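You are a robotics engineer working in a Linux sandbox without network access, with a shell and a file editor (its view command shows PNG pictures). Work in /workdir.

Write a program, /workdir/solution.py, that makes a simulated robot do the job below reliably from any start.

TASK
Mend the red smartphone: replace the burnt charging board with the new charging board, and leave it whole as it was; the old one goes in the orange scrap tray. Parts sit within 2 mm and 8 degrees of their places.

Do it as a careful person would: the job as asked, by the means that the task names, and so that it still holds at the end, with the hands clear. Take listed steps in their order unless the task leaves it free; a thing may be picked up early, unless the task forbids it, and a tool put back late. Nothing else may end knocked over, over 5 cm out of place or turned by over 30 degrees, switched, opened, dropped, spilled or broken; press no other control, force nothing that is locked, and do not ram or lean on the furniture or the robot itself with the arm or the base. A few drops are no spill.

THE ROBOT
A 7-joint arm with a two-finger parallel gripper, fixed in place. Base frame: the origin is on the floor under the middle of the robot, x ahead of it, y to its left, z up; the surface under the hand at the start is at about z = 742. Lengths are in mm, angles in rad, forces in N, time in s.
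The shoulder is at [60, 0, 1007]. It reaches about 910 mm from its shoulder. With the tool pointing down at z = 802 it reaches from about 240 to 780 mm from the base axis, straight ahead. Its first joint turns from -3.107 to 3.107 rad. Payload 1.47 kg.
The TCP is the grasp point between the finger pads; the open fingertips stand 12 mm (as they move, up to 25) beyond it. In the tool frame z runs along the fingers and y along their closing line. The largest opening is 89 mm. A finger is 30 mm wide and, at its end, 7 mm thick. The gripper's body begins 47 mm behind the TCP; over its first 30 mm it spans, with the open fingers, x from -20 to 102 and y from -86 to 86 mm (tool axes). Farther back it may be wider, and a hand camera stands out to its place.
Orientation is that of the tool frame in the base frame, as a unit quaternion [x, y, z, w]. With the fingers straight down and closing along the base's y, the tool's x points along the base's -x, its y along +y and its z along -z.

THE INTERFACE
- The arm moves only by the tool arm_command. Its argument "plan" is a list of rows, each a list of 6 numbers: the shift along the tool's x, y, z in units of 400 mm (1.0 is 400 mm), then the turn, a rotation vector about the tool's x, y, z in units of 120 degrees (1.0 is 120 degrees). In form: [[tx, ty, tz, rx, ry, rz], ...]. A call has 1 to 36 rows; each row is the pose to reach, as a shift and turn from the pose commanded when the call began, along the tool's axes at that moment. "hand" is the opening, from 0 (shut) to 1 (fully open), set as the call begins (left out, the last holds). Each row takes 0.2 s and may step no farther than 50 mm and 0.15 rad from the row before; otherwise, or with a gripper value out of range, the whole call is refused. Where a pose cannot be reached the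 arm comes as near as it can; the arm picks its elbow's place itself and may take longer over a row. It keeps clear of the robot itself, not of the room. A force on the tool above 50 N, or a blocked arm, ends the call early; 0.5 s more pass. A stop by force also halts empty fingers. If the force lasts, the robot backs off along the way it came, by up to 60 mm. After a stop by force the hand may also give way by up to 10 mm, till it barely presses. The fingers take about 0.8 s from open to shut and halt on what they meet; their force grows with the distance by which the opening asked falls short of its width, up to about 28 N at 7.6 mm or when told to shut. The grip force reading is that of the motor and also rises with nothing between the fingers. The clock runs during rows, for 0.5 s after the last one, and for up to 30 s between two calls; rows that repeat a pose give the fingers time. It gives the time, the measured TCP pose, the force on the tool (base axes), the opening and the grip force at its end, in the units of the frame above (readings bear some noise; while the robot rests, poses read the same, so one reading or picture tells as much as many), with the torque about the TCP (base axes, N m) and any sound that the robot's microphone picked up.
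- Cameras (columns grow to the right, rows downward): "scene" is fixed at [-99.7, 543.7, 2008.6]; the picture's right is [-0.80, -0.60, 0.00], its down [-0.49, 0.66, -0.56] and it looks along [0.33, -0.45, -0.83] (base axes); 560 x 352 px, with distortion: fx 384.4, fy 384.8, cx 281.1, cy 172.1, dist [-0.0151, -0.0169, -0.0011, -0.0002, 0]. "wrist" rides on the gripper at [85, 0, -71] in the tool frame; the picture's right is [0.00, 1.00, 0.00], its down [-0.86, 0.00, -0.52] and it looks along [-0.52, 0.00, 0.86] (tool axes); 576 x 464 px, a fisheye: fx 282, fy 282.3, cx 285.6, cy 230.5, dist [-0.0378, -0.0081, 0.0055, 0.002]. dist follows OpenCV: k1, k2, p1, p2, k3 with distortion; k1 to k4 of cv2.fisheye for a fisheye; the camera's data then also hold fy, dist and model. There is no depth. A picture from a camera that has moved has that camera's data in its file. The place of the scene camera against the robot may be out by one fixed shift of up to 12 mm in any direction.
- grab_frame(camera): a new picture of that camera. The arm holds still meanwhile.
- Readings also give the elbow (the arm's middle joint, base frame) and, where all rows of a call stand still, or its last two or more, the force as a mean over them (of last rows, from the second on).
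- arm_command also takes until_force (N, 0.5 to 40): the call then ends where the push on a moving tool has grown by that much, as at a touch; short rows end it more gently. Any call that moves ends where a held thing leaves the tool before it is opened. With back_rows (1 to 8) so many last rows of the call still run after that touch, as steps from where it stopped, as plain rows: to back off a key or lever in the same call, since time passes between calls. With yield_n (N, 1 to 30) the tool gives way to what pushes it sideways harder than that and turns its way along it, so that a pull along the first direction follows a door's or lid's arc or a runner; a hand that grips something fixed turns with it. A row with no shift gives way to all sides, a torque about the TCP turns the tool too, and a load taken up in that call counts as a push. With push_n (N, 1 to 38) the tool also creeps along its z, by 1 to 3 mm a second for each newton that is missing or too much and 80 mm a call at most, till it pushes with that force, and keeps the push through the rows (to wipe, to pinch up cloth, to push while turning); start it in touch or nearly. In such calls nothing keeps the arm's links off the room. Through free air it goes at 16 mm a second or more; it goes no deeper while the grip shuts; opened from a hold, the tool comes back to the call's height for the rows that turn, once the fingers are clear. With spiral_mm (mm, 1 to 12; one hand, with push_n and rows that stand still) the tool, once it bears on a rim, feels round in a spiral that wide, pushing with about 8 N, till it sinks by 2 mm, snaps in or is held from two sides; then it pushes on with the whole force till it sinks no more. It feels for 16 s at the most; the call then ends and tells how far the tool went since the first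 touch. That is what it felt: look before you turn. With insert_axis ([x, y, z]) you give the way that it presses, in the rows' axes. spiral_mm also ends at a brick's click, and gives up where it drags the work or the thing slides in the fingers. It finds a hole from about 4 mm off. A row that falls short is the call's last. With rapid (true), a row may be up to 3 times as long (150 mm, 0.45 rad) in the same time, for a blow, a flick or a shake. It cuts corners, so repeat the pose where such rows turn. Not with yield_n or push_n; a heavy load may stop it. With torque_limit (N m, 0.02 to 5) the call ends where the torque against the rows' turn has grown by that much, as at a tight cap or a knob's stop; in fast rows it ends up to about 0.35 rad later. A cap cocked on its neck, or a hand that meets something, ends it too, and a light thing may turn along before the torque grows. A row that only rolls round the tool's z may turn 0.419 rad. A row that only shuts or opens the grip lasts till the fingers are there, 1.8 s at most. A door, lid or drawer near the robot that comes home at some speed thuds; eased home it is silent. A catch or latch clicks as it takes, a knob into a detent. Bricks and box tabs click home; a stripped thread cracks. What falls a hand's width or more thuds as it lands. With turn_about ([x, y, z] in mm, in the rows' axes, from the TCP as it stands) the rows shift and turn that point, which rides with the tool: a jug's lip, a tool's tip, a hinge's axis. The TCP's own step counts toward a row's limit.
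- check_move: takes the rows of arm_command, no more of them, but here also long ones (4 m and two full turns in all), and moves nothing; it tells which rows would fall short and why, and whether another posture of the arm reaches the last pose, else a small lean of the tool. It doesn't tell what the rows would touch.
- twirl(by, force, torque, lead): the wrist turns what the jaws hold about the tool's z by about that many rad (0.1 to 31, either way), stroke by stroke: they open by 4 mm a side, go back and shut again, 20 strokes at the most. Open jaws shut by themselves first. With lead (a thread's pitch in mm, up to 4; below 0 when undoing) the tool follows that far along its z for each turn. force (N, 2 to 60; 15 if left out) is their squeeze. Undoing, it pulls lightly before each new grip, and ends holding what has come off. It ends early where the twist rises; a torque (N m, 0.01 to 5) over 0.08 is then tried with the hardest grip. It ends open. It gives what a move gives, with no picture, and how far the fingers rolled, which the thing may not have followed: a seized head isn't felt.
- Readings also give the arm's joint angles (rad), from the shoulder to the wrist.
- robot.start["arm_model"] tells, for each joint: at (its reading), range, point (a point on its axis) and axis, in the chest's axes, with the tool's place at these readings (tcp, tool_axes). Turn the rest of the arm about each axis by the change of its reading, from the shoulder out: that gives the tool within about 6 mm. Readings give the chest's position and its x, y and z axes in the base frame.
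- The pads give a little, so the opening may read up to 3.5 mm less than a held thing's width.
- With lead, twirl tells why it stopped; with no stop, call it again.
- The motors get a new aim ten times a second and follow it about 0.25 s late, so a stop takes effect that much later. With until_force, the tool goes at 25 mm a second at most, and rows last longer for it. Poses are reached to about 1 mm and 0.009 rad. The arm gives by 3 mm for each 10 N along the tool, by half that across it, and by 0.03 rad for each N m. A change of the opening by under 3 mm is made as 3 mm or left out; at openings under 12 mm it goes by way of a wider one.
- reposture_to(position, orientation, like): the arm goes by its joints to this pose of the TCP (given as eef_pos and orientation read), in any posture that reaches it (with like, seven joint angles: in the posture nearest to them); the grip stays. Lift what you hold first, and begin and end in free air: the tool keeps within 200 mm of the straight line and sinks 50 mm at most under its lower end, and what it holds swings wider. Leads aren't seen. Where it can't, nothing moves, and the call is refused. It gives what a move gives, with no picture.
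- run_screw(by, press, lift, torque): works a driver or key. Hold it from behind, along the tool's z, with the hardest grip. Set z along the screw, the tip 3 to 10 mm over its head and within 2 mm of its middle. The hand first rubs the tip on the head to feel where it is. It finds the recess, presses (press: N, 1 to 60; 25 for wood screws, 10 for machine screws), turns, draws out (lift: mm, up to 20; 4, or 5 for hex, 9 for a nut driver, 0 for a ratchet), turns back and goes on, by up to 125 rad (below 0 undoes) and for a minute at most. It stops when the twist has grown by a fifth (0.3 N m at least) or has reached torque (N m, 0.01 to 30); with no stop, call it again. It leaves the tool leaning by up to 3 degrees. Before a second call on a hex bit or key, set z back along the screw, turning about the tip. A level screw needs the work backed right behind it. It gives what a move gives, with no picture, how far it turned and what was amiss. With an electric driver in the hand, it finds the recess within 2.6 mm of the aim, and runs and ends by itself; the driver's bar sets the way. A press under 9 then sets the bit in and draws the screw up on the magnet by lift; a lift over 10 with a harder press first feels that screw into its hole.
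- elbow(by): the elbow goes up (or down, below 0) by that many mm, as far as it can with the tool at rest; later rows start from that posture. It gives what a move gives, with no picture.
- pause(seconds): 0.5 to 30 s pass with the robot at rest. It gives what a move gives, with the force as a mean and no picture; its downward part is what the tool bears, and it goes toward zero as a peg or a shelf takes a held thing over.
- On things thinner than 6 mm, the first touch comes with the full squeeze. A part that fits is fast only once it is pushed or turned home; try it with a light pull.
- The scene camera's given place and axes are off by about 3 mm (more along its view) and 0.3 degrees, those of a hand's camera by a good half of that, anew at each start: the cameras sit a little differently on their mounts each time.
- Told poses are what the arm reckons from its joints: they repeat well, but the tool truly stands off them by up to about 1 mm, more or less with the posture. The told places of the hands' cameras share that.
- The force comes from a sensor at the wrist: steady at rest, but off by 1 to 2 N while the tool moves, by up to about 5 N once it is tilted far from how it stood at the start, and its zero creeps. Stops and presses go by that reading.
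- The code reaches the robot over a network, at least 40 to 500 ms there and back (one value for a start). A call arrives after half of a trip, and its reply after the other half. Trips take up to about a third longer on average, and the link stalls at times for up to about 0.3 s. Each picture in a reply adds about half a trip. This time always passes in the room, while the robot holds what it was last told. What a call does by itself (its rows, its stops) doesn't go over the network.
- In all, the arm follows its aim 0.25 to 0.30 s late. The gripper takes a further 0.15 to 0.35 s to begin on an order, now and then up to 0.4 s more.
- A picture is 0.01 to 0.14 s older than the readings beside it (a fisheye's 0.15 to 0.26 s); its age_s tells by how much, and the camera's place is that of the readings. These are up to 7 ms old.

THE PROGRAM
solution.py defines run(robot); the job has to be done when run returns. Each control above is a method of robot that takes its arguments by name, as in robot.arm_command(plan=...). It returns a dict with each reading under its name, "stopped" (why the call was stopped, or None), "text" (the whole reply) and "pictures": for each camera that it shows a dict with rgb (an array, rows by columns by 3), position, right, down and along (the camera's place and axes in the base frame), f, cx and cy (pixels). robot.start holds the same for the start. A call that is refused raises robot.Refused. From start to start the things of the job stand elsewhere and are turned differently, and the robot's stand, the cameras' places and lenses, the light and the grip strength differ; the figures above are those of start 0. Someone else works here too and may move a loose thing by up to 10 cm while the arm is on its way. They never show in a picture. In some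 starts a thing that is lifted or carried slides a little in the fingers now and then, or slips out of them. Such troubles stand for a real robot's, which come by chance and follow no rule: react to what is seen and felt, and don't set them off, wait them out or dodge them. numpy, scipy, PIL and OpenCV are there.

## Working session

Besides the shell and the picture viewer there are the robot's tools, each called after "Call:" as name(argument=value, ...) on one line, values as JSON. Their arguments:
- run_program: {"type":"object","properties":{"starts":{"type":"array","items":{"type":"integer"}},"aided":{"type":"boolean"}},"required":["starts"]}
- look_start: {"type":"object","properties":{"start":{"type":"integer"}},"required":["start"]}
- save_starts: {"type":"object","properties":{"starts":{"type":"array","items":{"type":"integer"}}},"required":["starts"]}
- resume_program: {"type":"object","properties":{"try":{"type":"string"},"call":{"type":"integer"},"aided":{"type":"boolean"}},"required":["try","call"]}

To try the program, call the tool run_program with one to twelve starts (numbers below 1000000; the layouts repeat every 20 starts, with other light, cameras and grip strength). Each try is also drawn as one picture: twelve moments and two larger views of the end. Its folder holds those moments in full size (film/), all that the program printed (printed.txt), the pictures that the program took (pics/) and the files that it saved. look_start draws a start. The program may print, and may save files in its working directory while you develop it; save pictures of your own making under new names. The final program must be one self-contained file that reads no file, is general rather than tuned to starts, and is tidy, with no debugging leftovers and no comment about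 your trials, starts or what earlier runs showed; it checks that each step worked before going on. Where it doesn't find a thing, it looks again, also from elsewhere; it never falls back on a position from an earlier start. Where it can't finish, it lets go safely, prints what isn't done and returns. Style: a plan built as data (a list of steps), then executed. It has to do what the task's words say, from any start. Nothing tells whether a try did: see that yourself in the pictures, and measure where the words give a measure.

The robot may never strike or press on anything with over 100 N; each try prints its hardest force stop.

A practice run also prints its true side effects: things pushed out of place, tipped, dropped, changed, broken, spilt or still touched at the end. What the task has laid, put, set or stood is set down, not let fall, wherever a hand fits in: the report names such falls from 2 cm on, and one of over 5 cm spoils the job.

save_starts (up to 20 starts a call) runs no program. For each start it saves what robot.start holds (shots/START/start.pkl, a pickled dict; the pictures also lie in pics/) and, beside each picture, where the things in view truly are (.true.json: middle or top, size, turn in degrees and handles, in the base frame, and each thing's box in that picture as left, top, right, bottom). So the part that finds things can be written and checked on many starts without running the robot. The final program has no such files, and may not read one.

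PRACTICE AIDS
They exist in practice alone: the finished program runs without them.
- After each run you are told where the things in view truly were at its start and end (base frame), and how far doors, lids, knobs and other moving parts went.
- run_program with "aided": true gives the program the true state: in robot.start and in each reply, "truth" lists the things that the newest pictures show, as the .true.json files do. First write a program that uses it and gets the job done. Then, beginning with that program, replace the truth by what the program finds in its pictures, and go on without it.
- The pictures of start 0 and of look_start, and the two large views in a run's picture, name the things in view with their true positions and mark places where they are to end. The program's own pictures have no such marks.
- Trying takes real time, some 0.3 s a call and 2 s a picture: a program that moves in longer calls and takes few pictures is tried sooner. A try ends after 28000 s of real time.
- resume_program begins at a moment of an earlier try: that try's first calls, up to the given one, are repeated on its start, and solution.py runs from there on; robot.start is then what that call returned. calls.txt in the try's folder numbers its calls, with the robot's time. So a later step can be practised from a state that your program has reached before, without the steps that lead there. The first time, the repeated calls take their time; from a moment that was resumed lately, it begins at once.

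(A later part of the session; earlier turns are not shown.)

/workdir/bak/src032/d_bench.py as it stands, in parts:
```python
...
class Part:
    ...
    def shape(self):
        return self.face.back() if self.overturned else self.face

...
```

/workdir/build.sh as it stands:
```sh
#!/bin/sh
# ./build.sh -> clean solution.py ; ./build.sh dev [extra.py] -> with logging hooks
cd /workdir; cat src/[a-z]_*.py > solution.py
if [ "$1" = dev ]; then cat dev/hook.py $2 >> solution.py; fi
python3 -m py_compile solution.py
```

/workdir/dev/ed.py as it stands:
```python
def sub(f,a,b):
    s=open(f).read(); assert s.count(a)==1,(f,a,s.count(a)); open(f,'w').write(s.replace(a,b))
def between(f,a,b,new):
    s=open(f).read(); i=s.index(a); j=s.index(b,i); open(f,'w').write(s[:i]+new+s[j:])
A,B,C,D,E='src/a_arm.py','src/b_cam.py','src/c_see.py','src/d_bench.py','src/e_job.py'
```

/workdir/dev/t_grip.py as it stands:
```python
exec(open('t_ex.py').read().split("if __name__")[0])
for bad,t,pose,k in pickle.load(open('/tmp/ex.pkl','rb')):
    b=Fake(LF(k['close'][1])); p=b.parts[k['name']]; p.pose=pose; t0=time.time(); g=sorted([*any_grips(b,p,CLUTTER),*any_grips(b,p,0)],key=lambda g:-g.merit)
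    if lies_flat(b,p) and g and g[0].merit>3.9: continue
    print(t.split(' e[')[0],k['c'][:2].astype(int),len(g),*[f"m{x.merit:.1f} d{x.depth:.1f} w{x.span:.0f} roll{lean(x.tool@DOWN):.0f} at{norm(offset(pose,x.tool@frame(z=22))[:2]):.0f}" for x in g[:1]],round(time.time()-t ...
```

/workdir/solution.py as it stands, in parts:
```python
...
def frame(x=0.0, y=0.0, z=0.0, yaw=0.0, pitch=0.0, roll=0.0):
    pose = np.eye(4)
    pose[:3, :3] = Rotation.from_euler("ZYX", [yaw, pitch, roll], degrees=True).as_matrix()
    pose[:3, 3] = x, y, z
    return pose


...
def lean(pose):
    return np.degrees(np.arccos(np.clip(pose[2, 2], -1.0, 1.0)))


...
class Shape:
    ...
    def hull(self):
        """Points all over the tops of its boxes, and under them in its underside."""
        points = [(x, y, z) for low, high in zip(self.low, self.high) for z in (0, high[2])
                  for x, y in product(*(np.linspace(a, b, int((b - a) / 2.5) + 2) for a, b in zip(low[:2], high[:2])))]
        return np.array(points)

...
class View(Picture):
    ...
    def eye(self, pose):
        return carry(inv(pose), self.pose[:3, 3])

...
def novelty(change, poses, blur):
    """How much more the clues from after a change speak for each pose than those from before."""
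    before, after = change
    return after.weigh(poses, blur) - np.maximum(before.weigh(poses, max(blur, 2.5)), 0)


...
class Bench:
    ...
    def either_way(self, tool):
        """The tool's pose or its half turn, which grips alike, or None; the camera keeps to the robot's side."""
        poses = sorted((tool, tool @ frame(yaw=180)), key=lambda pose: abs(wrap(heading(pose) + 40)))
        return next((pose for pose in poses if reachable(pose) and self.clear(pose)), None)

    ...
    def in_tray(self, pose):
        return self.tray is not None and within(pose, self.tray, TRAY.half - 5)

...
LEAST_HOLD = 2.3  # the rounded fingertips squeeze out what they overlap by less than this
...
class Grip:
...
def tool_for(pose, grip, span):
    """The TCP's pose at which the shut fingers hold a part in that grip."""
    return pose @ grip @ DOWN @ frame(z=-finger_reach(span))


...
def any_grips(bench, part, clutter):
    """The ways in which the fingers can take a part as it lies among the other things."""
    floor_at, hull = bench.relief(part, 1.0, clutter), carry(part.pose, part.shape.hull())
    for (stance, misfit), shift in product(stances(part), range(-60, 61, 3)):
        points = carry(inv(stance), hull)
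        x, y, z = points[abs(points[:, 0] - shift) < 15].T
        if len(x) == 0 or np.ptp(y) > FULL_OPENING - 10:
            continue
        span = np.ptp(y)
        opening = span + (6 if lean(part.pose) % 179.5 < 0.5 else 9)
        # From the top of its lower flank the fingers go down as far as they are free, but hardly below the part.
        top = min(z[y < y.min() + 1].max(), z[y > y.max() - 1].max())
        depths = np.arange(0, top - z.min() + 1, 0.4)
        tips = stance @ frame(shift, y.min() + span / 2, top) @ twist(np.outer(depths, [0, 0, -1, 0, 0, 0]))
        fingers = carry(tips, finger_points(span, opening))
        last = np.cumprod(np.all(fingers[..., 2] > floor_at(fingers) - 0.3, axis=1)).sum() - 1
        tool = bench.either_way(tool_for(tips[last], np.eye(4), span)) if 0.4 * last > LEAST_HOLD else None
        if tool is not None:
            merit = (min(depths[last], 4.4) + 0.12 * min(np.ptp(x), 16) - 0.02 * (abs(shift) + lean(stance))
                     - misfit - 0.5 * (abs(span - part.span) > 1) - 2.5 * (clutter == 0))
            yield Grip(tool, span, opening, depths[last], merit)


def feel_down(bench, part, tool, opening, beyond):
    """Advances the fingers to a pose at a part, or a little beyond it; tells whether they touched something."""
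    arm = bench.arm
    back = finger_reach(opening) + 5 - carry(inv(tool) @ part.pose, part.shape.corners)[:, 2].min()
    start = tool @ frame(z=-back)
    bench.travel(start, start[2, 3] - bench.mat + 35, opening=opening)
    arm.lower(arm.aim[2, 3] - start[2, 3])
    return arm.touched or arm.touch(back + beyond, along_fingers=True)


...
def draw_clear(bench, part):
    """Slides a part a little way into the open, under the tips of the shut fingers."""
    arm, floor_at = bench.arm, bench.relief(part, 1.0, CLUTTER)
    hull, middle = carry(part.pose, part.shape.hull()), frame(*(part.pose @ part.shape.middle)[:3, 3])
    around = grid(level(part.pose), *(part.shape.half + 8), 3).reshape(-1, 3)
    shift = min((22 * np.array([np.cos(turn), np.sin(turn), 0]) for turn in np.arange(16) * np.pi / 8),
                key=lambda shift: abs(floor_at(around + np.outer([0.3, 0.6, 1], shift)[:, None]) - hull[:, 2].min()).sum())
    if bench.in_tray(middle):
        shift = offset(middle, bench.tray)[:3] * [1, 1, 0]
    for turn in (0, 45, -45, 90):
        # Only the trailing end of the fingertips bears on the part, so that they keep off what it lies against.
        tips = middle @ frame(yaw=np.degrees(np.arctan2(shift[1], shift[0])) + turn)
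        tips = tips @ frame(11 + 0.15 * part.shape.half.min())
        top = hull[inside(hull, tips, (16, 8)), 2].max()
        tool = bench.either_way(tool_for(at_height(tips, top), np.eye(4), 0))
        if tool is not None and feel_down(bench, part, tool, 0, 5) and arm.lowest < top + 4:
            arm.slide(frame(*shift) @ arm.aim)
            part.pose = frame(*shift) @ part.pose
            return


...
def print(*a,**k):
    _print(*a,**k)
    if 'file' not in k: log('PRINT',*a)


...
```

```bash
cd /workdir; ./build.sh; awk 'length>120{print FILENAME":"FNR": "$0}' src/*.py; python3 - <<'E'
import ast,re
s=open('solution.py').read(); t=ast.parse(s)
names=set()
for n in ast.walk(t):
    if isinstance(n,(ast.FunctionDef,ast.ClassDef)): names.add(n.name)
    if isinstance(n,ast.Name) and isinstance(n.ctx,ast.Store): names.add(n.id)
    if isinstance(n,ast.Attribute) and isinstance(n.ctx,ast.Store): names.add(n.attr)
    if isinstance(n,ast.alias): names.add(n.asname or n.name)
print([n for n in names if len(re.findall(r'\b'+n+r'\b',s))<2])
for f in ast.walk(t):
    if isinstance(f,ast.FunctionDef):
        st={n.id for n in ast.walk(f) if isinstance(n,ast.Name) and isinstance(n.ctx,ast.Store)}|{a.arg for a in f.args.args}; ld={n.id for n in ast.walk(f) if isinstance(n,ast.Name) and isinstance(n.ctx,ast.Load)}
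        if st-ld-{'_','self'}: print(f.name,st-ld-{'_','self'})
E
sed -n '/^def locate/,$p' src/c_see.py
```

```text
src/c_see.py:270:         return np.exp((cv2.remap(self.image, pixels, None, cv2.INTER_LINEAR) - expected) ** 2 @ np.float32([-1.5, -8, -8]))
src/c_see.py:378:     return pose, merits.max(), looks, max(novelty((before, after), middle[None], 1.0)[0], changed * (merits.max() - 0.45))
src/e_job.py:102:             merit = (min(depths[last], 4.4) + 0.2 * min(depths[last], 8) + 0.12 * min(np.ptp(x), 16) - 0.02 * (abs(shift) + lean(stance))
src/e_job.py:160:                 key=lambda shift: abs(floor_at(around + np.outer([0.3, 0.6, 1], shift)[:, None]) - hull[:, 2].min()).sum())
src/e_job.py:307:     tools = (bench.either_way(tool_for(facing @ frame(ahead, yaw=turn), np.eye(4), 0)) for ahead, turn in ((24, 0), (16, 90)))
[]
def locate(views, pictures, shape, place, floor_at, ground):
    """Finds a shape near a place, be it flat on a floor, leaning, overturned or on edge.

    Gives its pose, its merit and likeness in the close views, and its novelty in two pictures from before and after.
    """
    random = np.random.default_rng(0)
    *close, before, after = [Clues(view, shape, place, 1.5 * norm(shape.half) + 30) for view in (*views, *pictures)]
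    half, spread = np.r_[shape.half, shape.height / 2], 3 + 0.3 * shape.half.max()

    def judge(poses, blur):
        seen = np.mean([clues.weigh(poses, blur) for clues in close], axis=0)
        body = carry(poses, close[0].rims[::3])
        gap = (body[..., 2] - floor_at(body)).min(axis=1)
        unsound = np.minimum(abs(gap - np.clip(gap, -1, 8)), 10)  # it would be sunk in, or afloat
        astray = np.maximum(norm(poses[:, :2, 3] - place[:2, 3], axis=1) / (1.8 * spread) - 1, 0)
        return seen + 0.4 * np.clip(novelty((before, after), poses, blur), -0.5, 0.5) - 0.05 * unsound - 0.3 * astray

    found = []
    for lie, tilt in zip([*LIES, frame(), frame()], (0, 0, 0, 0.25, 0.9)):
        poses, loose = scatter(random.normal(place[:3, 3], spread, (2000, 3)), lie, tilt), tilt > 0
        poses[:, 2, 3] = floor_at(poses[:, :3, 3]) + abs(poses[:, 2, :3]) @ half
        poses[:, 2, 3] += 20 * loose * random.random(len(poses)) ** 3
        found.append(breed(judge, poses, shape, [1, 1, loose, loose, loose, 1], 16, 500))
    merits = judge(np.array(found), 0.5)

    def right_way_round(middle, pivot):
        turns = middle @ pivot @ HALF_TURNS @ inv(pivot)
        poses = turns @ inv(shape.middle)
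        looks = np.array([np.mean([likeness(view, shape, pose, ground) for view in views]) for pose in poses])
        best = np.argmax(looks + judge(turns, 0.5))
        return poses[best], looks[best]

    in_body = frame(z=(shape.low[0, 2] + shape.high[0, 2] - shape.height) / 2)
    flat, loose = right_way_round(found[0], frame()), right_way_round(found[1 + merits[1:].argmax()], in_body)
    gain = merits[1:].max() - merits[0] + 2 * max(loose[1] - flat[1], -0.03)
    pose, looks = loose if gain > 0.07 + 2 / half.max() else flat  # things mostly lie flat
    middle = pose @ shape.middle
    changed = np.mean(norm(after.skin_tones(middle) - before.skin_tones(middle), axis=1) > 0.15)
    return pose, merits.max(), looks, max(novelty((before, after), middle[None], 1.0)[0], changed * (merits.max() - 0.45))
```

```bash
cd /workdir && python3 - <<'E'
exec(open('dev/ed.py').read())
sub(C,'''        return np.exp((cv2.remap(self.image, pixels, None, cv2.INTER_LINEAR) - expected) ** 2 @ np.float32([-1.5, -8, -8]))
''','''        miss = cv2.remap(self.image, pixels, None, cv2.INTER_LINEAR) - expected
        return np.exp(-miss ** 2 @ np.float32([1.5, 8, 8]))
''')
sub(C,'''    return pose, merits.max(), looks, max(novelty((before, after), middle[None], 1.0)[0], changed * (merits.max() - 0.45))
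''','''    news = max(novelty((before, after), middle[None], 1.0)[0], changed * (merits.max() - 0.45))
    return pose, merits.max(), looks, news
''')
between(E,'        tool = bench.either_way(tool_for(tips[last]','def feel_down','''        if last < 0 or depths[last] < LEAST_HOLD:
            continue
        tool, depth = bench.either_way(tool_for(tips[last], np.eye(4), span)), depths[last]
        hold = min(depth, 4.4) + 0.2 * min(depth, 8) + 0.12 * min(np.ptp(x), 16)
        flaws = misfit + 0.02 * (abs(shift) + lean(stance)) + 0.5 * (abs(span - part.span) > 1) + 2.5 * (clutter == 0)
        if tool is not None:
            yield Grip(tool, span, opening, depth, hold - flaws)


''')
sub(E,'''    """The ways in which the fingers can take a part as it lies among the other things."""''',
'''    """The ways in which the fingers can take a part as it lies; those that reckon with no clutter count for less."""''')
between(E,'    shift = min((22 * np.array','    if bench.in_tray(middle):','''
    def unevenness(shift):
        return sum(abs(floor_at(around + share * shift) - hull[:, 2].min()).sum() for share in (0.3, 0.6, 1.0))

    shift = min((frame(yaw=turn)[:3, 0] * 22 for turn in range(0, 360, 20)), key=unevenness)
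''')
sub(E,'*(part.shape.half + 8), 3).reshape(-1, 3)','*(part.shape.half + 8), 3)')
sub(E,'''    tools = (bench.either_way(tool_for(facing @ frame(ahead, yaw=turn), np.eye(4), 0)) for ahead, turn in ((24, 0), (16, 90)))
''','''    tools = (bench.either_way(tool_for(facing @ tips, np.eye(4), 0)) for tips in (frame(24), frame(16, yaw=90)))
''')
E
./build.sh; awk 'length>120{print FILENAME":"FNR": "$0}' src/*.py; cd dev; python3 t_grip.py | tail -5; cd ..; mkdir -p bak/src038; cp src/*.py bak/src038; grep -c . solution.py; tail -5 solution.py
```

```text
121 7156/33 battery z6 t8->8 [-84 112] 361 m7.5 d7.6 w50 roll3 at16 1.1
122 7156/40 speaker z2 t180->180 [-26 -95] 124 m6.2 d3.6 w15 roll0 at0 0.4
123 7156/45 speaker z2 t180->180 [-14 -98] 126 m6.2 d3.6 w15 roll0 at0 0.5
126 7156/66 new board z7 t11->13 [-55 -57] 308 m7.2 d8.8 w17 roll7 at3 1.1
128 7156/84 battery z7 t12->14 [ 43 -57] 157 m7.4 d13.6 w67 roll0 at2 1.0
1320
        print("The phone is whole again with the new charging board, and the burnt one lies in the scrap tray.")
    try:
        stand_clear(bench)
    except Trouble as trouble:
        print(f"The hand could not be raised: {trouble}.")
```

Call:
run_program(starts=[200,201,202,203,204,205,208,211,213,214,215,219])

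```text
start 200: the program ran to its end; ended at 470 s after 285 calls; force stops 0; side effects: none; picture: runs/038_start200/film.png
truly, at the start (base frame, mm): new charging board middle [354.0, 255.0, 744.0], turned -58.0 degrees; battery cover middle [470.0, 400.0, 769.0], turned -90.0 degrees; orange scrap tray top [337.0, 382.0, 746.0], turned 83.0 degrees; scrap tray middle [337.0, 382.0, 752.0], turned 83.0 degrees; red plug middle [300.0, 144.0, 748.0], turned 0.0 degrees; yellow plug middle [348.0, 144.0, 748.0], turned 0.0 degrees; black plug middle [396.0, 144.0, 748.0], turned 0.0 degrees; white plug middle [444.0, 142.0, 746.0], turned 0.0 degrees
truly, at the end (base frame, mm): battery cover middle [470.0, 400.0, 769.0], turned -90.0 degrees; burnt charging board middle [336.0, 384.0, 748.0], turned -97.0 degrees; orange scrap tray top [337.0, 382.0, 746.0], turned 83.0 degrees; scrap tray middle [337.0, 382.0, 752.0], turned 83.0 degrees; yellow plug middle [348.0, 144.0, 748.0], turned 0.0 degrees; red plug middle [300.0, 144.0, 748.0], turned 0.0 degrees; black plug middle [396.0, 144.0, 748.0], turned 0.0 degrees; white plug middle [444.0, 142.0, 746.0], turned 0.0 degrees; leaflet middle [756.0, 433.0, 873.0], turned -87.0 degrees
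The phone is whole again with the new charging board, and the burnt one lies in the scrap tray.

start 201: the program ran to its end; ended at 553 s after 308 calls; force stops 0; side effects: none; picture: runs/038_start201/film.png
truly, at the start (base frame, mm): new charging board middle [495.0, 122.0, 744.0], turned -96.0 degrees; battery cover middle [470.0, 300.0, 769.0], turned -90.0 degrees; orange scrap tray top [400.0, 168.0, 746.0], turned -14.0 degrees; white plug middle [444.0, 42.0, 746.0], turned 0.0 degrees; black plug middle [396.0, 44.0, 748.0], turned 0.0 degrees; yellow plug middle [348.0, 44.0, 748.0], turned 0.0 degrees; red plug middle [300.0, 44.0, 748.0], turned 0.0 degrees; scrap tray middle [400.0, 168.0, 752.0], turned -14.0 degrees; wiring chart middle [826.0, -170.0, 873.0], turned -90.0 degrees
truly, at the end (base frame, mm): battery cover middle [470.0, 300.0, 769.0], turned -90.0 degrees; burnt charging board middle [399.0, 168.0, 748.0], turned 166.0 degrees; orange scrap tray top [400.0, 168.0, 746.0], turned -14.0 degrees; scrap tray middle [400.0, 168.0, 752.0], turned -14.0 degrees; black plug middle [396.0, 44.0, 748.0], turned 0.0 degrees; yellow plug middle [348.0, 44.0, 748.0], turned 0.0 degrees; white plug middle [444.0, 42.0, 746.0], turned 0.0 degrees; red plug middle [300.0, 44.0, 748.0], turned 0.0 degrees; leaflet middle [745.0, 404.0, 873.0], turned -92.0 degrees
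The new board: it has to be taken anew.
The phone is whole again with the new charging board, and the burnt one lies in the scrap tray.

start 202: the program ran to its end; ended at 569 s after 275 calls; force stops 0; side effects: none; picture: runs/038_start202/film.png
truly, at the start (base frame, mm): new charging board middle [502.0, 229.0, 744.0], turned -83.0 degrees; battery cover middle [470.0, 350.0, 769.0], turned -90.0 degrees; orange scrap tray top [390.0, 207.0, 746.0], turned 75.0 degrees; scrap tray middle [390.0, 207.0, 752.0], turned 75.0 degrees; black plug middle [396.0, 94.0, 748.0], turned 0.0 degrees; yellow plug middle [348.0, 94.0, 748.0], turned 0.0 degrees; white plug middle [444.0, 92.0, 746.0], turned 0.0 degrees; red plug middle [300.0, 94.0, 748.0], turned 0.0 degrees
truly, at the end (base frame, mm): battery cover middle [470.0, 350.0, 769.0], turned -90.0 degrees; burnt charging board middle [389.0, 209.0, 748.0], turned -104.0 degrees; orange scrap tray top [390.0, 207.0, 746.0], turned 75.0 degrees; scrap tray middle [390.0, 207.0, 752.0], turned 75.0 degrees; black plug middle [396.0, 94.0, 748.0], turned 0.0 degrees; white plug middle [444.0, 92.0, 746.0], turned 0.0 degrees; yellow plug middle [348.0, 94.0, 748.0], turned 0.0 degrees; red plug middle [300.0, 94.0, 748.0], turned 0.0 degrees; leaflet middle [788.0, 370.0, 873.0], turned -94.0 degrees
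The phone is whole again with the new charging board, and the burnt one lies in the scrap tray.

start 203: the program ran to its end; ended at 438 s after 278 calls; force stops 0; side effects: none; picture: runs/038_start203/film.png
truly, at the start (base frame, mm): new charging board middle [594.0, 182.0, 744.0], turned -122.0 degrees; battery cover middle [520.0, 300.0, 769.0], turned -90.0 degrees; orange scrap tray top [415.0, 182.0, 746.0], turned -90.0 degrees; scrap tray middle [415.0, 182.0, 752.0], turned -90.0 degrees; black plug middle [446.0, 44.0, 748.0], turned 0.0 degrees; yellow plug middle [398.0, 44.0, 748.0], turned 0.0 degrees; white plug middle [494.0, 42.0, 746.0], turned 0.0 degrees; red plug middle [350.0, 44.0, 748.0], turned 0.0 degrees
truly, at the end (base frame, mm): battery cover middle [520.0, 300.0, 769.0], turned -90.0 degrees; burnt charging board middle [413.0, 181.0, 748.0], turned -90.0 degrees; orange scrap tray top [415.0, 182.0, 746.0], turned -90.0 degrees; scrap tray middle [415.0, 182.0, 752.0], turned -90.0 degrees; black plug middle [446.0, 44.0, 748.0], turned 0.0 degrees; yellow plug middle [398.0, 44.0, 748.0], turned 0.0 degrees; red plug middle [350.0, 44.0, 748.0], turned 0.0 degrees; white plug middle [494.0, 42.0, 746.0], turned 0.0 degrees; leaflet middle [828.0, 334.0, 873.0], turned -82.0 degrees
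The phone is whole again with the new charging board, and the burnt one lies in the scrap tray.

start 204: the program ran to its end; ended at 512 s after 300 calls; force stops 0; side effects: none; picture: runs/038_start204/film.png
truly, at the start (base frame, mm): new charging board middle [484.0, 347.0, 744.0], turned -90.0 degrees; battery cover middle [520.0, 450.0, 769.0], turned -90.0 degrees; orange scrap tray top [618.0, 310.0, 746.0], turned 8.0 degrees; red plug middle [350.0, 194.0, 748.0], turned 0.0 degrees; yellow plug middle [398.0, 194.0, 748.0], turned 0.0 degrees; black plug middle [446.0, 194.0, 748.0], turned 0.0 degrees; white plug middle [494.0, 192.0, 746.0], turned 0.0 degrees; scrap tray middle [618.0, 310.0, 752.0], turned 8.0 degrees
truly, at the end (base frame, mm): battery cover middle [520.0, 450.0, 769.0], turned -90.0 degrees; burnt charging board middle [617.0, 311.0, 748.0], turned -172.0 degrees; orange scrap tray top [618.0, 310.0, 746.0], turned 8.0 degrees; scrap tray middle [618.0, 310.0, 752.0], turned 8.0 degrees; white plug middle [494.0, 192.0, 746.0], turned 0.0 degrees; black plug middle [446.0, 194.0, 748.0], turned 0.0 degrees; leaflet middle [848.0, 429.0, 873.0], turned -85.0 degrees; yellow plug middle [398.0, 194.0, 748.0], turned 0.0 degrees; red plug middle [350.0, 194.0, 748.0], turned 0.0 degrees; wiring chart middle [876.0, -20.0, 873.0], turned -90.0 degrees
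The battery: it slipped out of the fingers.
The phone is whole again with the new charging board, and the burnt one lies in the scrap tray.

start 205: the program ran to its end; ended at 629 s after 354 calls; force stops 0; side effects: none; picture: runs/038_start205/film.png
truly, at the start (base frame, mm): new charging board middle [542.0, 169.0, 744.0], turned -103.0 degrees; battery cover middle [570.0, 350.0, 769.0], turned -90.0 degrees; orange scrap tray top [465.0, 232.0, 746.0], turned -90.0 degrees; scrap tray middle [465.0, 232.0, 752.0], turned -90.0 degrees; yellow plug middle [448.0, 94.0, 748.0], turned 0.0 degrees; black plug middle [496.0, 94.0, 748.0], turned 0.0 degrees; red plug middle [400.0, 94.0, 748.0], turned 0.0 degrees; white plug middle [544.0, 92.0, 746.0], turned 0.0 degrees; leaflet middle [844.0, 443.0, 873.0], turned -88.0 degrees
truly, at the end (base frame, mm): battery cover middle [570.0, 350.0, 769.0], turned -90.0 degrees; burnt charging board middle [464.0, 231.0, 748.0], turned -90.0 degrees; orange scrap tray top [465.0, 232.0, 746.0], turned -90.0 degrees; scrap tray middle [465.0, 232.0, 752.0], turned -90.0 degrees; black plug middle [496.0, 94.0, 748.0], turned 0.0 degrees; yellow plug middle [448.0, 94.0, 748.0], turned 0.0 degrees; red plug middle [400.0, 94.0, 748.0], turned 0.0 degrees; white plug middle [544.0, 92.0, 746.0], turned 0.0 degrees; leaflet middle [844.0, 443.0, 873.0], turned -88.0 degrees
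The battery: it slipped out of the fingers.
The new board: it has to be taken anew.
The phone is whole again with the new charging board, and the burnt one lies in the scrap tray.

start 208: the program ran to its end; ended at 579 s after 283 calls; force stops 0; side effects: none; picture: runs/038_start208/film.png
truly, at the start (base frame, mm): new charging board middle [553.0, 292.0, 744.0], turned -116.0 degrees; battery cover middle [570.0, 400.0, 769.0], turned -90.0 degrees; orange scrap tray top [465.0, 282.0, 746.0], turned -90.0 degrees; red plug middle [400.0, 144.0, 748.0], turned 0.0 degrees; yellow plug middle [448.0, 144.0, 748.0], turned 0.0 degrees; black plug middle [496.0, 144.0, 748.0], turned 0.0 degrees; white plug middle [544.0, 142.0, 746.0], turned 0.0 degrees; scrap tray middle [465.0, 282.0, 752.0], turned -90.0 degrees
truly, at the end (base frame, mm): battery cover middle [570.0, 400.0, 769.0], turned -90.0 degrees; burnt charging board middle [464.0, 284.0, 748.0], turned -90.0 degrees; orange scrap tray top [465.0, 282.0, 746.0], turned -90.0 degrees; scrap tray middle [465.0, 282.0, 752.0], turned -90.0 degrees; black plug middle [496.0, 144.0, 748.0], turned 0.0 degrees; yellow plug middle [448.0, 144.0, 748.0], turned 0.0 degrees; red plug middle [400.0, 144.0, 748.0], turned 0.0 degrees; white plug middle [544.0, 142.0, 746.0], turned 0.0 degrees; leaflet middle [853.0, 471.0, 873.0], turned -97.0 degrees
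The phone is whole again with the new charging board, and the burnt one lies in the scrap tray.

start 211: the program ran to its end; ended at 477 s after 311 calls; force stops 0; side effects: none; picture: runs/038_start211/film.png
truly, at the start (base frame, mm): new charging board middle [468.0, 189.0, 744.0], turned -84.0 degrees; battery cover middle [470.0, 300.0, 769.0], turned -90.0 degrees; orange scrap tray top [365.0, 182.0, 746.0], turned -90.0 degrees; scrap tray middle [365.0, 182.0, 752.0], turned -90.0 degrees; red plug middle [300.0, 44.0, 748.0], turned 0.0 degrees; yellow plug middle [348.0, 44.0, 748.0], turned 0.0 degrees; black plug middle [396.0, 44.0, 748.0], turned 0.0 degrees
truly, at the end (base frame, mm): battery cover middle [470.0, 300.0, 769.0], turned -90.0 degrees; burnt charging board middle [364.0, 181.0, 748.0], turned -90.0 degrees; orange scrap tray top [365.0, 182.0, 746.0], turned -90.0 degrees; scrap tray middle [365.0, 182.0, 752.0], turned -90.0 degrees; black plug middle [396.0, 44.0, 748.0], turned 0.0 degrees; yellow plug middle [348.0, 44.0, 748.0], turned 0.0 degrees; white plug middle [444.0, 42.0, 746.0], turned 0.0 degrees; red plug middle [300.0, 44.0, 748.0], turned 0.0 degrees; leaflet middle [746.0, 325.0, 873.0], turned -95.0 degrees
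The new board: it has to be taken anew.
The phone is whole again with the new charging board, and the burnt one lies in the scrap tray.

start 213: the program ran to its end; ended at 626 s after 349 calls; force stops 0; side effects: none; picture: runs/038_start213/film.png
truly, at the start (base frame, mm): new charging board middle [631.0, 216.0, 744.0], turned -89.0 degrees; battery cover middle [570.0, 350.0, 769.0], turned -90.0 degrees; orange scrap tray top [479.0, 254.0, 746.0], turned 140.0 degrees
truly, at the end (base frame, mm): battery cover middle [570.0, 350.0, 769.0], turned -90.0 degrees; burnt charging board middle [477.0, 254.0, 748.0], turned -40.0 degrees; orange scrap tray top [479.0, 254.0, 746.0], turned 140.0 degrees; scrap tray middle [479.0, 254.0, 752.0], turned 140.0 degrees; yellow plug middle [448.0, 94.0, 748.0], turned 0.0 degrees; black plug middle [496.0, 94.0, 748.0], turned 0.0 degrees; red plug middle [400.0, 94.0, 748.0], turned 0.0 degrees; white plug middle [544.0, 92.0, 746.0], turned 0.0 degrees; leaflet middle [841.0, 431.0, 873.0], turned -88.0 degrees
The new board: it has to be taken anew.
The phone is whole again with the new charging board, and the burnt one lies in the scrap tray.

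start 214: the program ran to its end; ended at 678 s after 344 calls; force stops 0; side effects: none; picture: runs/038_start214/film.png
truly, at the start (base frame, mm): new charging board middle [568.0, 138.0, 744.0], turned -96.0 degrees; battery cover middle [570.0, 300.0, 769.0], turned -90.0 degrees; orange scrap tray top [461.0, 203.0, 746.0], turned 161.0 degrees; red plug middle [400.0, 44.0, 748.0], turned 0.0 degrees; yellow plug middle [448.0, 44.0, 748.0], turned 0.0 degrees; black plug middle [496.0, 44.0, 748.0], turned 0.0 degrees; scrap tray middle [461.0, 203.0, 752.0], turned 161.0 degrees; white plug middle [544.0, 42.0, 746.0], turned 0.0 degrees
truly, at the end (base frame, mm): battery cover middle [570.0, 300.0, 769.0], turned -90.0 degrees; burnt charging board middle [461.0, 205.0, 748.0], turned 152.0 degrees; orange scrap tray top [461.0, 203.0, 746.0], turned 161.0 degrees; scrap tray middle [461.0, 203.0, 752.0], turned 161.0 degrees; yellow plug middle [448.0, 44.0, 748.0], turned 0.0 degrees; black plug middle [496.0, 44.0, 748.0], turned 0.0 degrees; red plug middle [400.0, 44.0, 748.0], turned 0.0 degrees; white plug middle [544.0, 42.0, 746.0], turned 0.0 degrees; leaflet middle [858.0, 367.0, 873.0], turned -96.0 degrees
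The battery: it slipped out of the fingers.
The burnt board: it slipped out of the fingers.
The new board: it has to be taken anew.
The speaker: the fingers missed it.
The phone is whole again with the new charging board, and the burnt one lies in the scrap tray.

start 215: the program ran to its end; ended at 496 s after 290 calls; force stops 0; side effects: none; picture: runs/038_start215/film.png
truly, at the start (base frame, mm): new charging board middle [639.0, 347.0, 744.0], turned -113.0 degrees; battery cover middle [570.0, 450.0, 769.0], turned -90.0 degrees; orange scrap tray top [465.0, 332.0, 746.0], turned -90.0 degrees; black plug middle [496.0, 194.0, 748.0], turned 0.0 degrees; yellow plug middle [448.0, 194.0, 748.0], turned 0.0 degrees; white plug middle [544.0, 192.0, 746.0], turned 0.0 degrees; red plug middle [400.0, 194.0, 748.0], turned 0.0 degrees; scrap tray middle [465.0, 332.0, 752.0], turned -90.0 degrees
truly, at the end (base frame, mm): battery cover middle [570.0, 450.0, 769.0], turned -90.0 degrees; burnt charging board middle [464.0, 334.0, 748.0], turned -90.0 degrees; orange scrap tray top [465.0, 332.0, 746.0], turned -90.0 degrees; scrap tray middle [465.0, 332.0, 752.0], turned -90.0 degrees; black plug middle [496.0, 194.0, 748.0], turned 0.0 degrees; yellow plug middle [448.0, 194.0, 748.0], turned 0.0 degrees; white plug middle [544.0, 192.0, 746.0], turned 0.0 degrees; red plug middle [400.0, 194.0, 748.0], turned 0.0 degrees; leaflet middle [840.0, 512.0, 873.0], turned -95.0 degrees
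The phone is whole again with the new charging board, and the burnt one lies in the scrap tray.

start 219: the program ran to its end; ended at 592 s after 315 calls; force stops 0; side effects: none; picture: runs/038_start219/film.png
truly, at the start (base frame, mm): new charging board middle [586.0, 201.0, 750.0], turned -122.0 degrees; battery cover middle [570.0, 350.0, 769.0], turned -90.0 degrees; orange scrap tray top [440.0, 401.0, 746.0], turned 64.0 degrees; red plug middle [400.0, 94.0, 748.0], turned 0.0 degrees; yellow plug middle [448.0, 94.0, 748.0], turned 0.0 degrees; black plug middle [496.0, 94.0, 748.0], turned 0.0 degrees; white plug middle [544.0, 92.0, 746.0], turned 0.0 degrees
truly, at the end (base frame, mm): battery cover middle [570.0, 350.0, 769.0], turned -90.0 degrees; burnt charging board middle [438.0, 400.0, 748.0], turned -116.0 degrees; orange scrap tray top [440.0, 401.0, 746.0], turned 64.0 degrees; scrap tray middle [440.0, 401.0, 752.0], turned 64.0 degrees; yellow plug middle [448.0, 94.0, 748.0], turned 0.0 degrees; red plug middle [400.0, 94.0, 748.0], turned 0.0 degrees; black plug middle [496.0, 94.0, 748.0], turned 0.0 degrees; white plug middle [544.0, 92.0, 746.0], turned 0.0 degrees; leaflet middle [848.0, 395.0, 873.0], turned -97.0 degrees
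The new board: it has to be taken anew.
The phone is whole again with the new charging board, and the burnt one lies in the scrap tray.
```

```bash
cd /workdir && ls runs | tail -15 && ls runs/038_start214 runs/038_start214/film && wc -l solution.py && md5sum solution.py && cat build.sh
```

```text
037_start151
037_start154
037_start156
038_start200
038_start201
038_start202
038_start203
038_start204
038_start205
038_start208
038_start211
038_start213
038_start214
038_start215
038_start219
runs/038_start214:
calls.txt
film
film.png
pics
printed.txt
solution.py

runs/038_start214/film:
00_0s.png
01_25s.png
02_69s.png
03_102s.png
04_130s.png
05_162s.png
06_217s.png
07_271s.png
08_334s.png
09_438s.png
10_557s.png
11_678s.png
1618 solution.py
549ce8be1f313b2d92bc9adcb479501d  solution.py
#!/bin/sh
# ./build.sh -> clean solution.py ; ./build.sh dev [extra.py] -> with logging hooks
cd /workdir; cat src/[a-z]_*.py > solution.py
if [ "$1" = dev ]; then cat dev/hook.py $2 >> solution.py; fi
python3 -m py_compile solution.py
```

View /workdir/runs/038_start214/film.png

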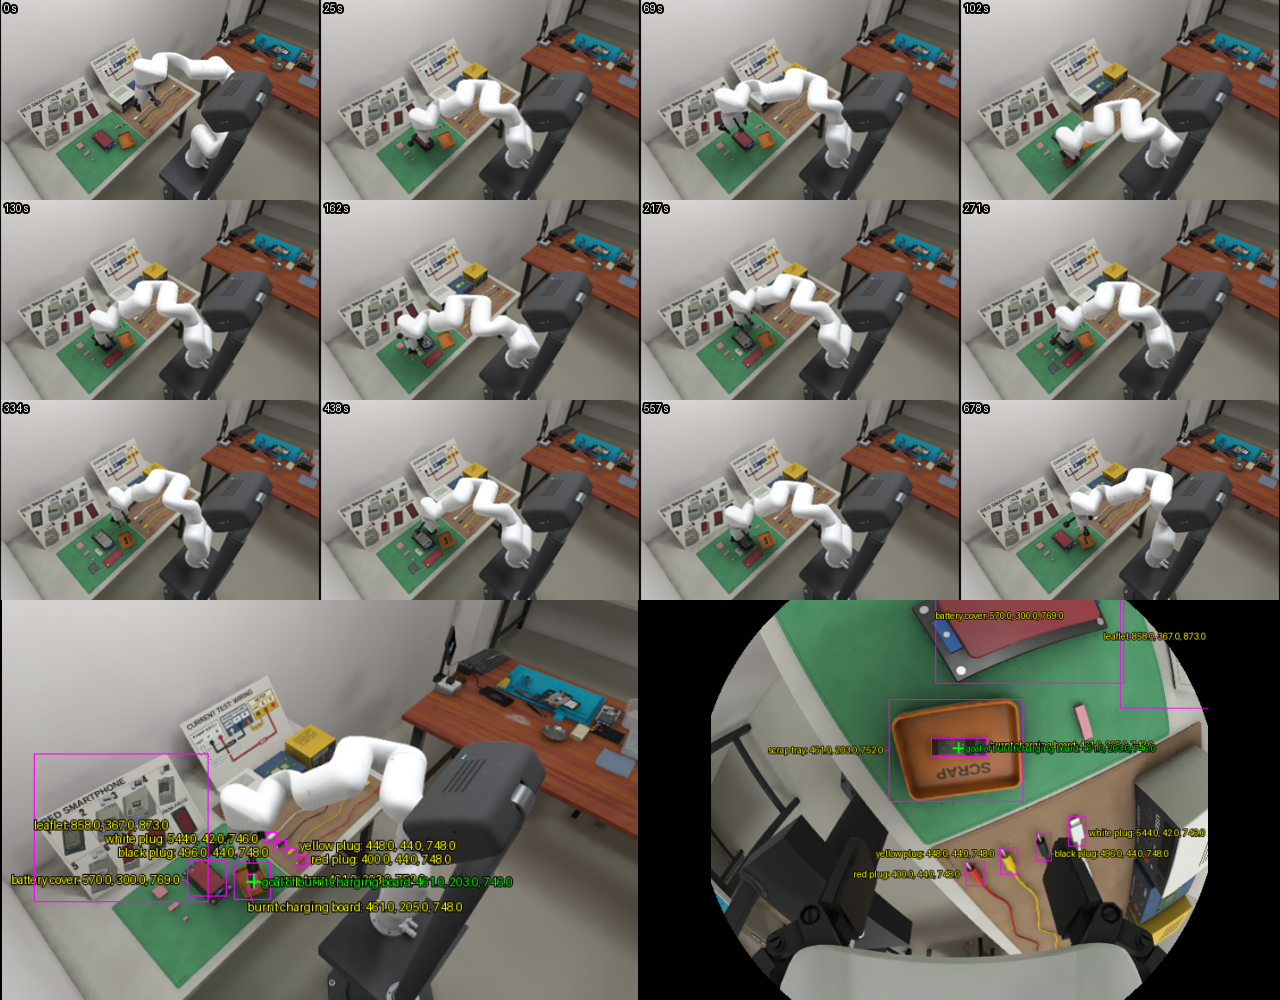

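```bash
cd /workdir && cat runs/038_start214/printed.txt && ls runs/038_start214/pics | grep png | wc -l && ls runs/038_start214/pics | grep png | tail -40 && cmp solution.py runs/038_start214/solution.py && echo same
```

```text
The battery: it slipped out of the fingers.
The burnt board: it slipped out of the fingers.
The new board: it has to be taken anew.
The speaker: the fingers missed it.
The phone is whole again with the new charging board, and the burnt one lies in the scrap tray.
66
135_wrist.png
147_wrist.png
149_wrist.png
157_wrist.png
168_wrist.png
170_wrist.png
179_wrist.png
185_wrist.png
187_wrist.png
189_wrist.png
191_wrist.png
209_wrist.png
220_wrist.png
224_wrist.png
242_wrist.png
250_wrist.png
252_wrist.png
254_wrist.png
266_wrist.png
268_wrist.png
271_wrist.png
273_wrist.png
275_wrist.png
288_wrist.png
295_wrist.png
298_wrist.png
300_wrist.png
312_wrist.png
320_wrist.png
322_wrist.png
324_wrist.png
339_wrist.png
350_wrist.png
352_wrist.png
354_wrist.png
367_wrist.png
382_wrist.png
384_wrist.png
386_wrist.png
388_wrist.png
same
```

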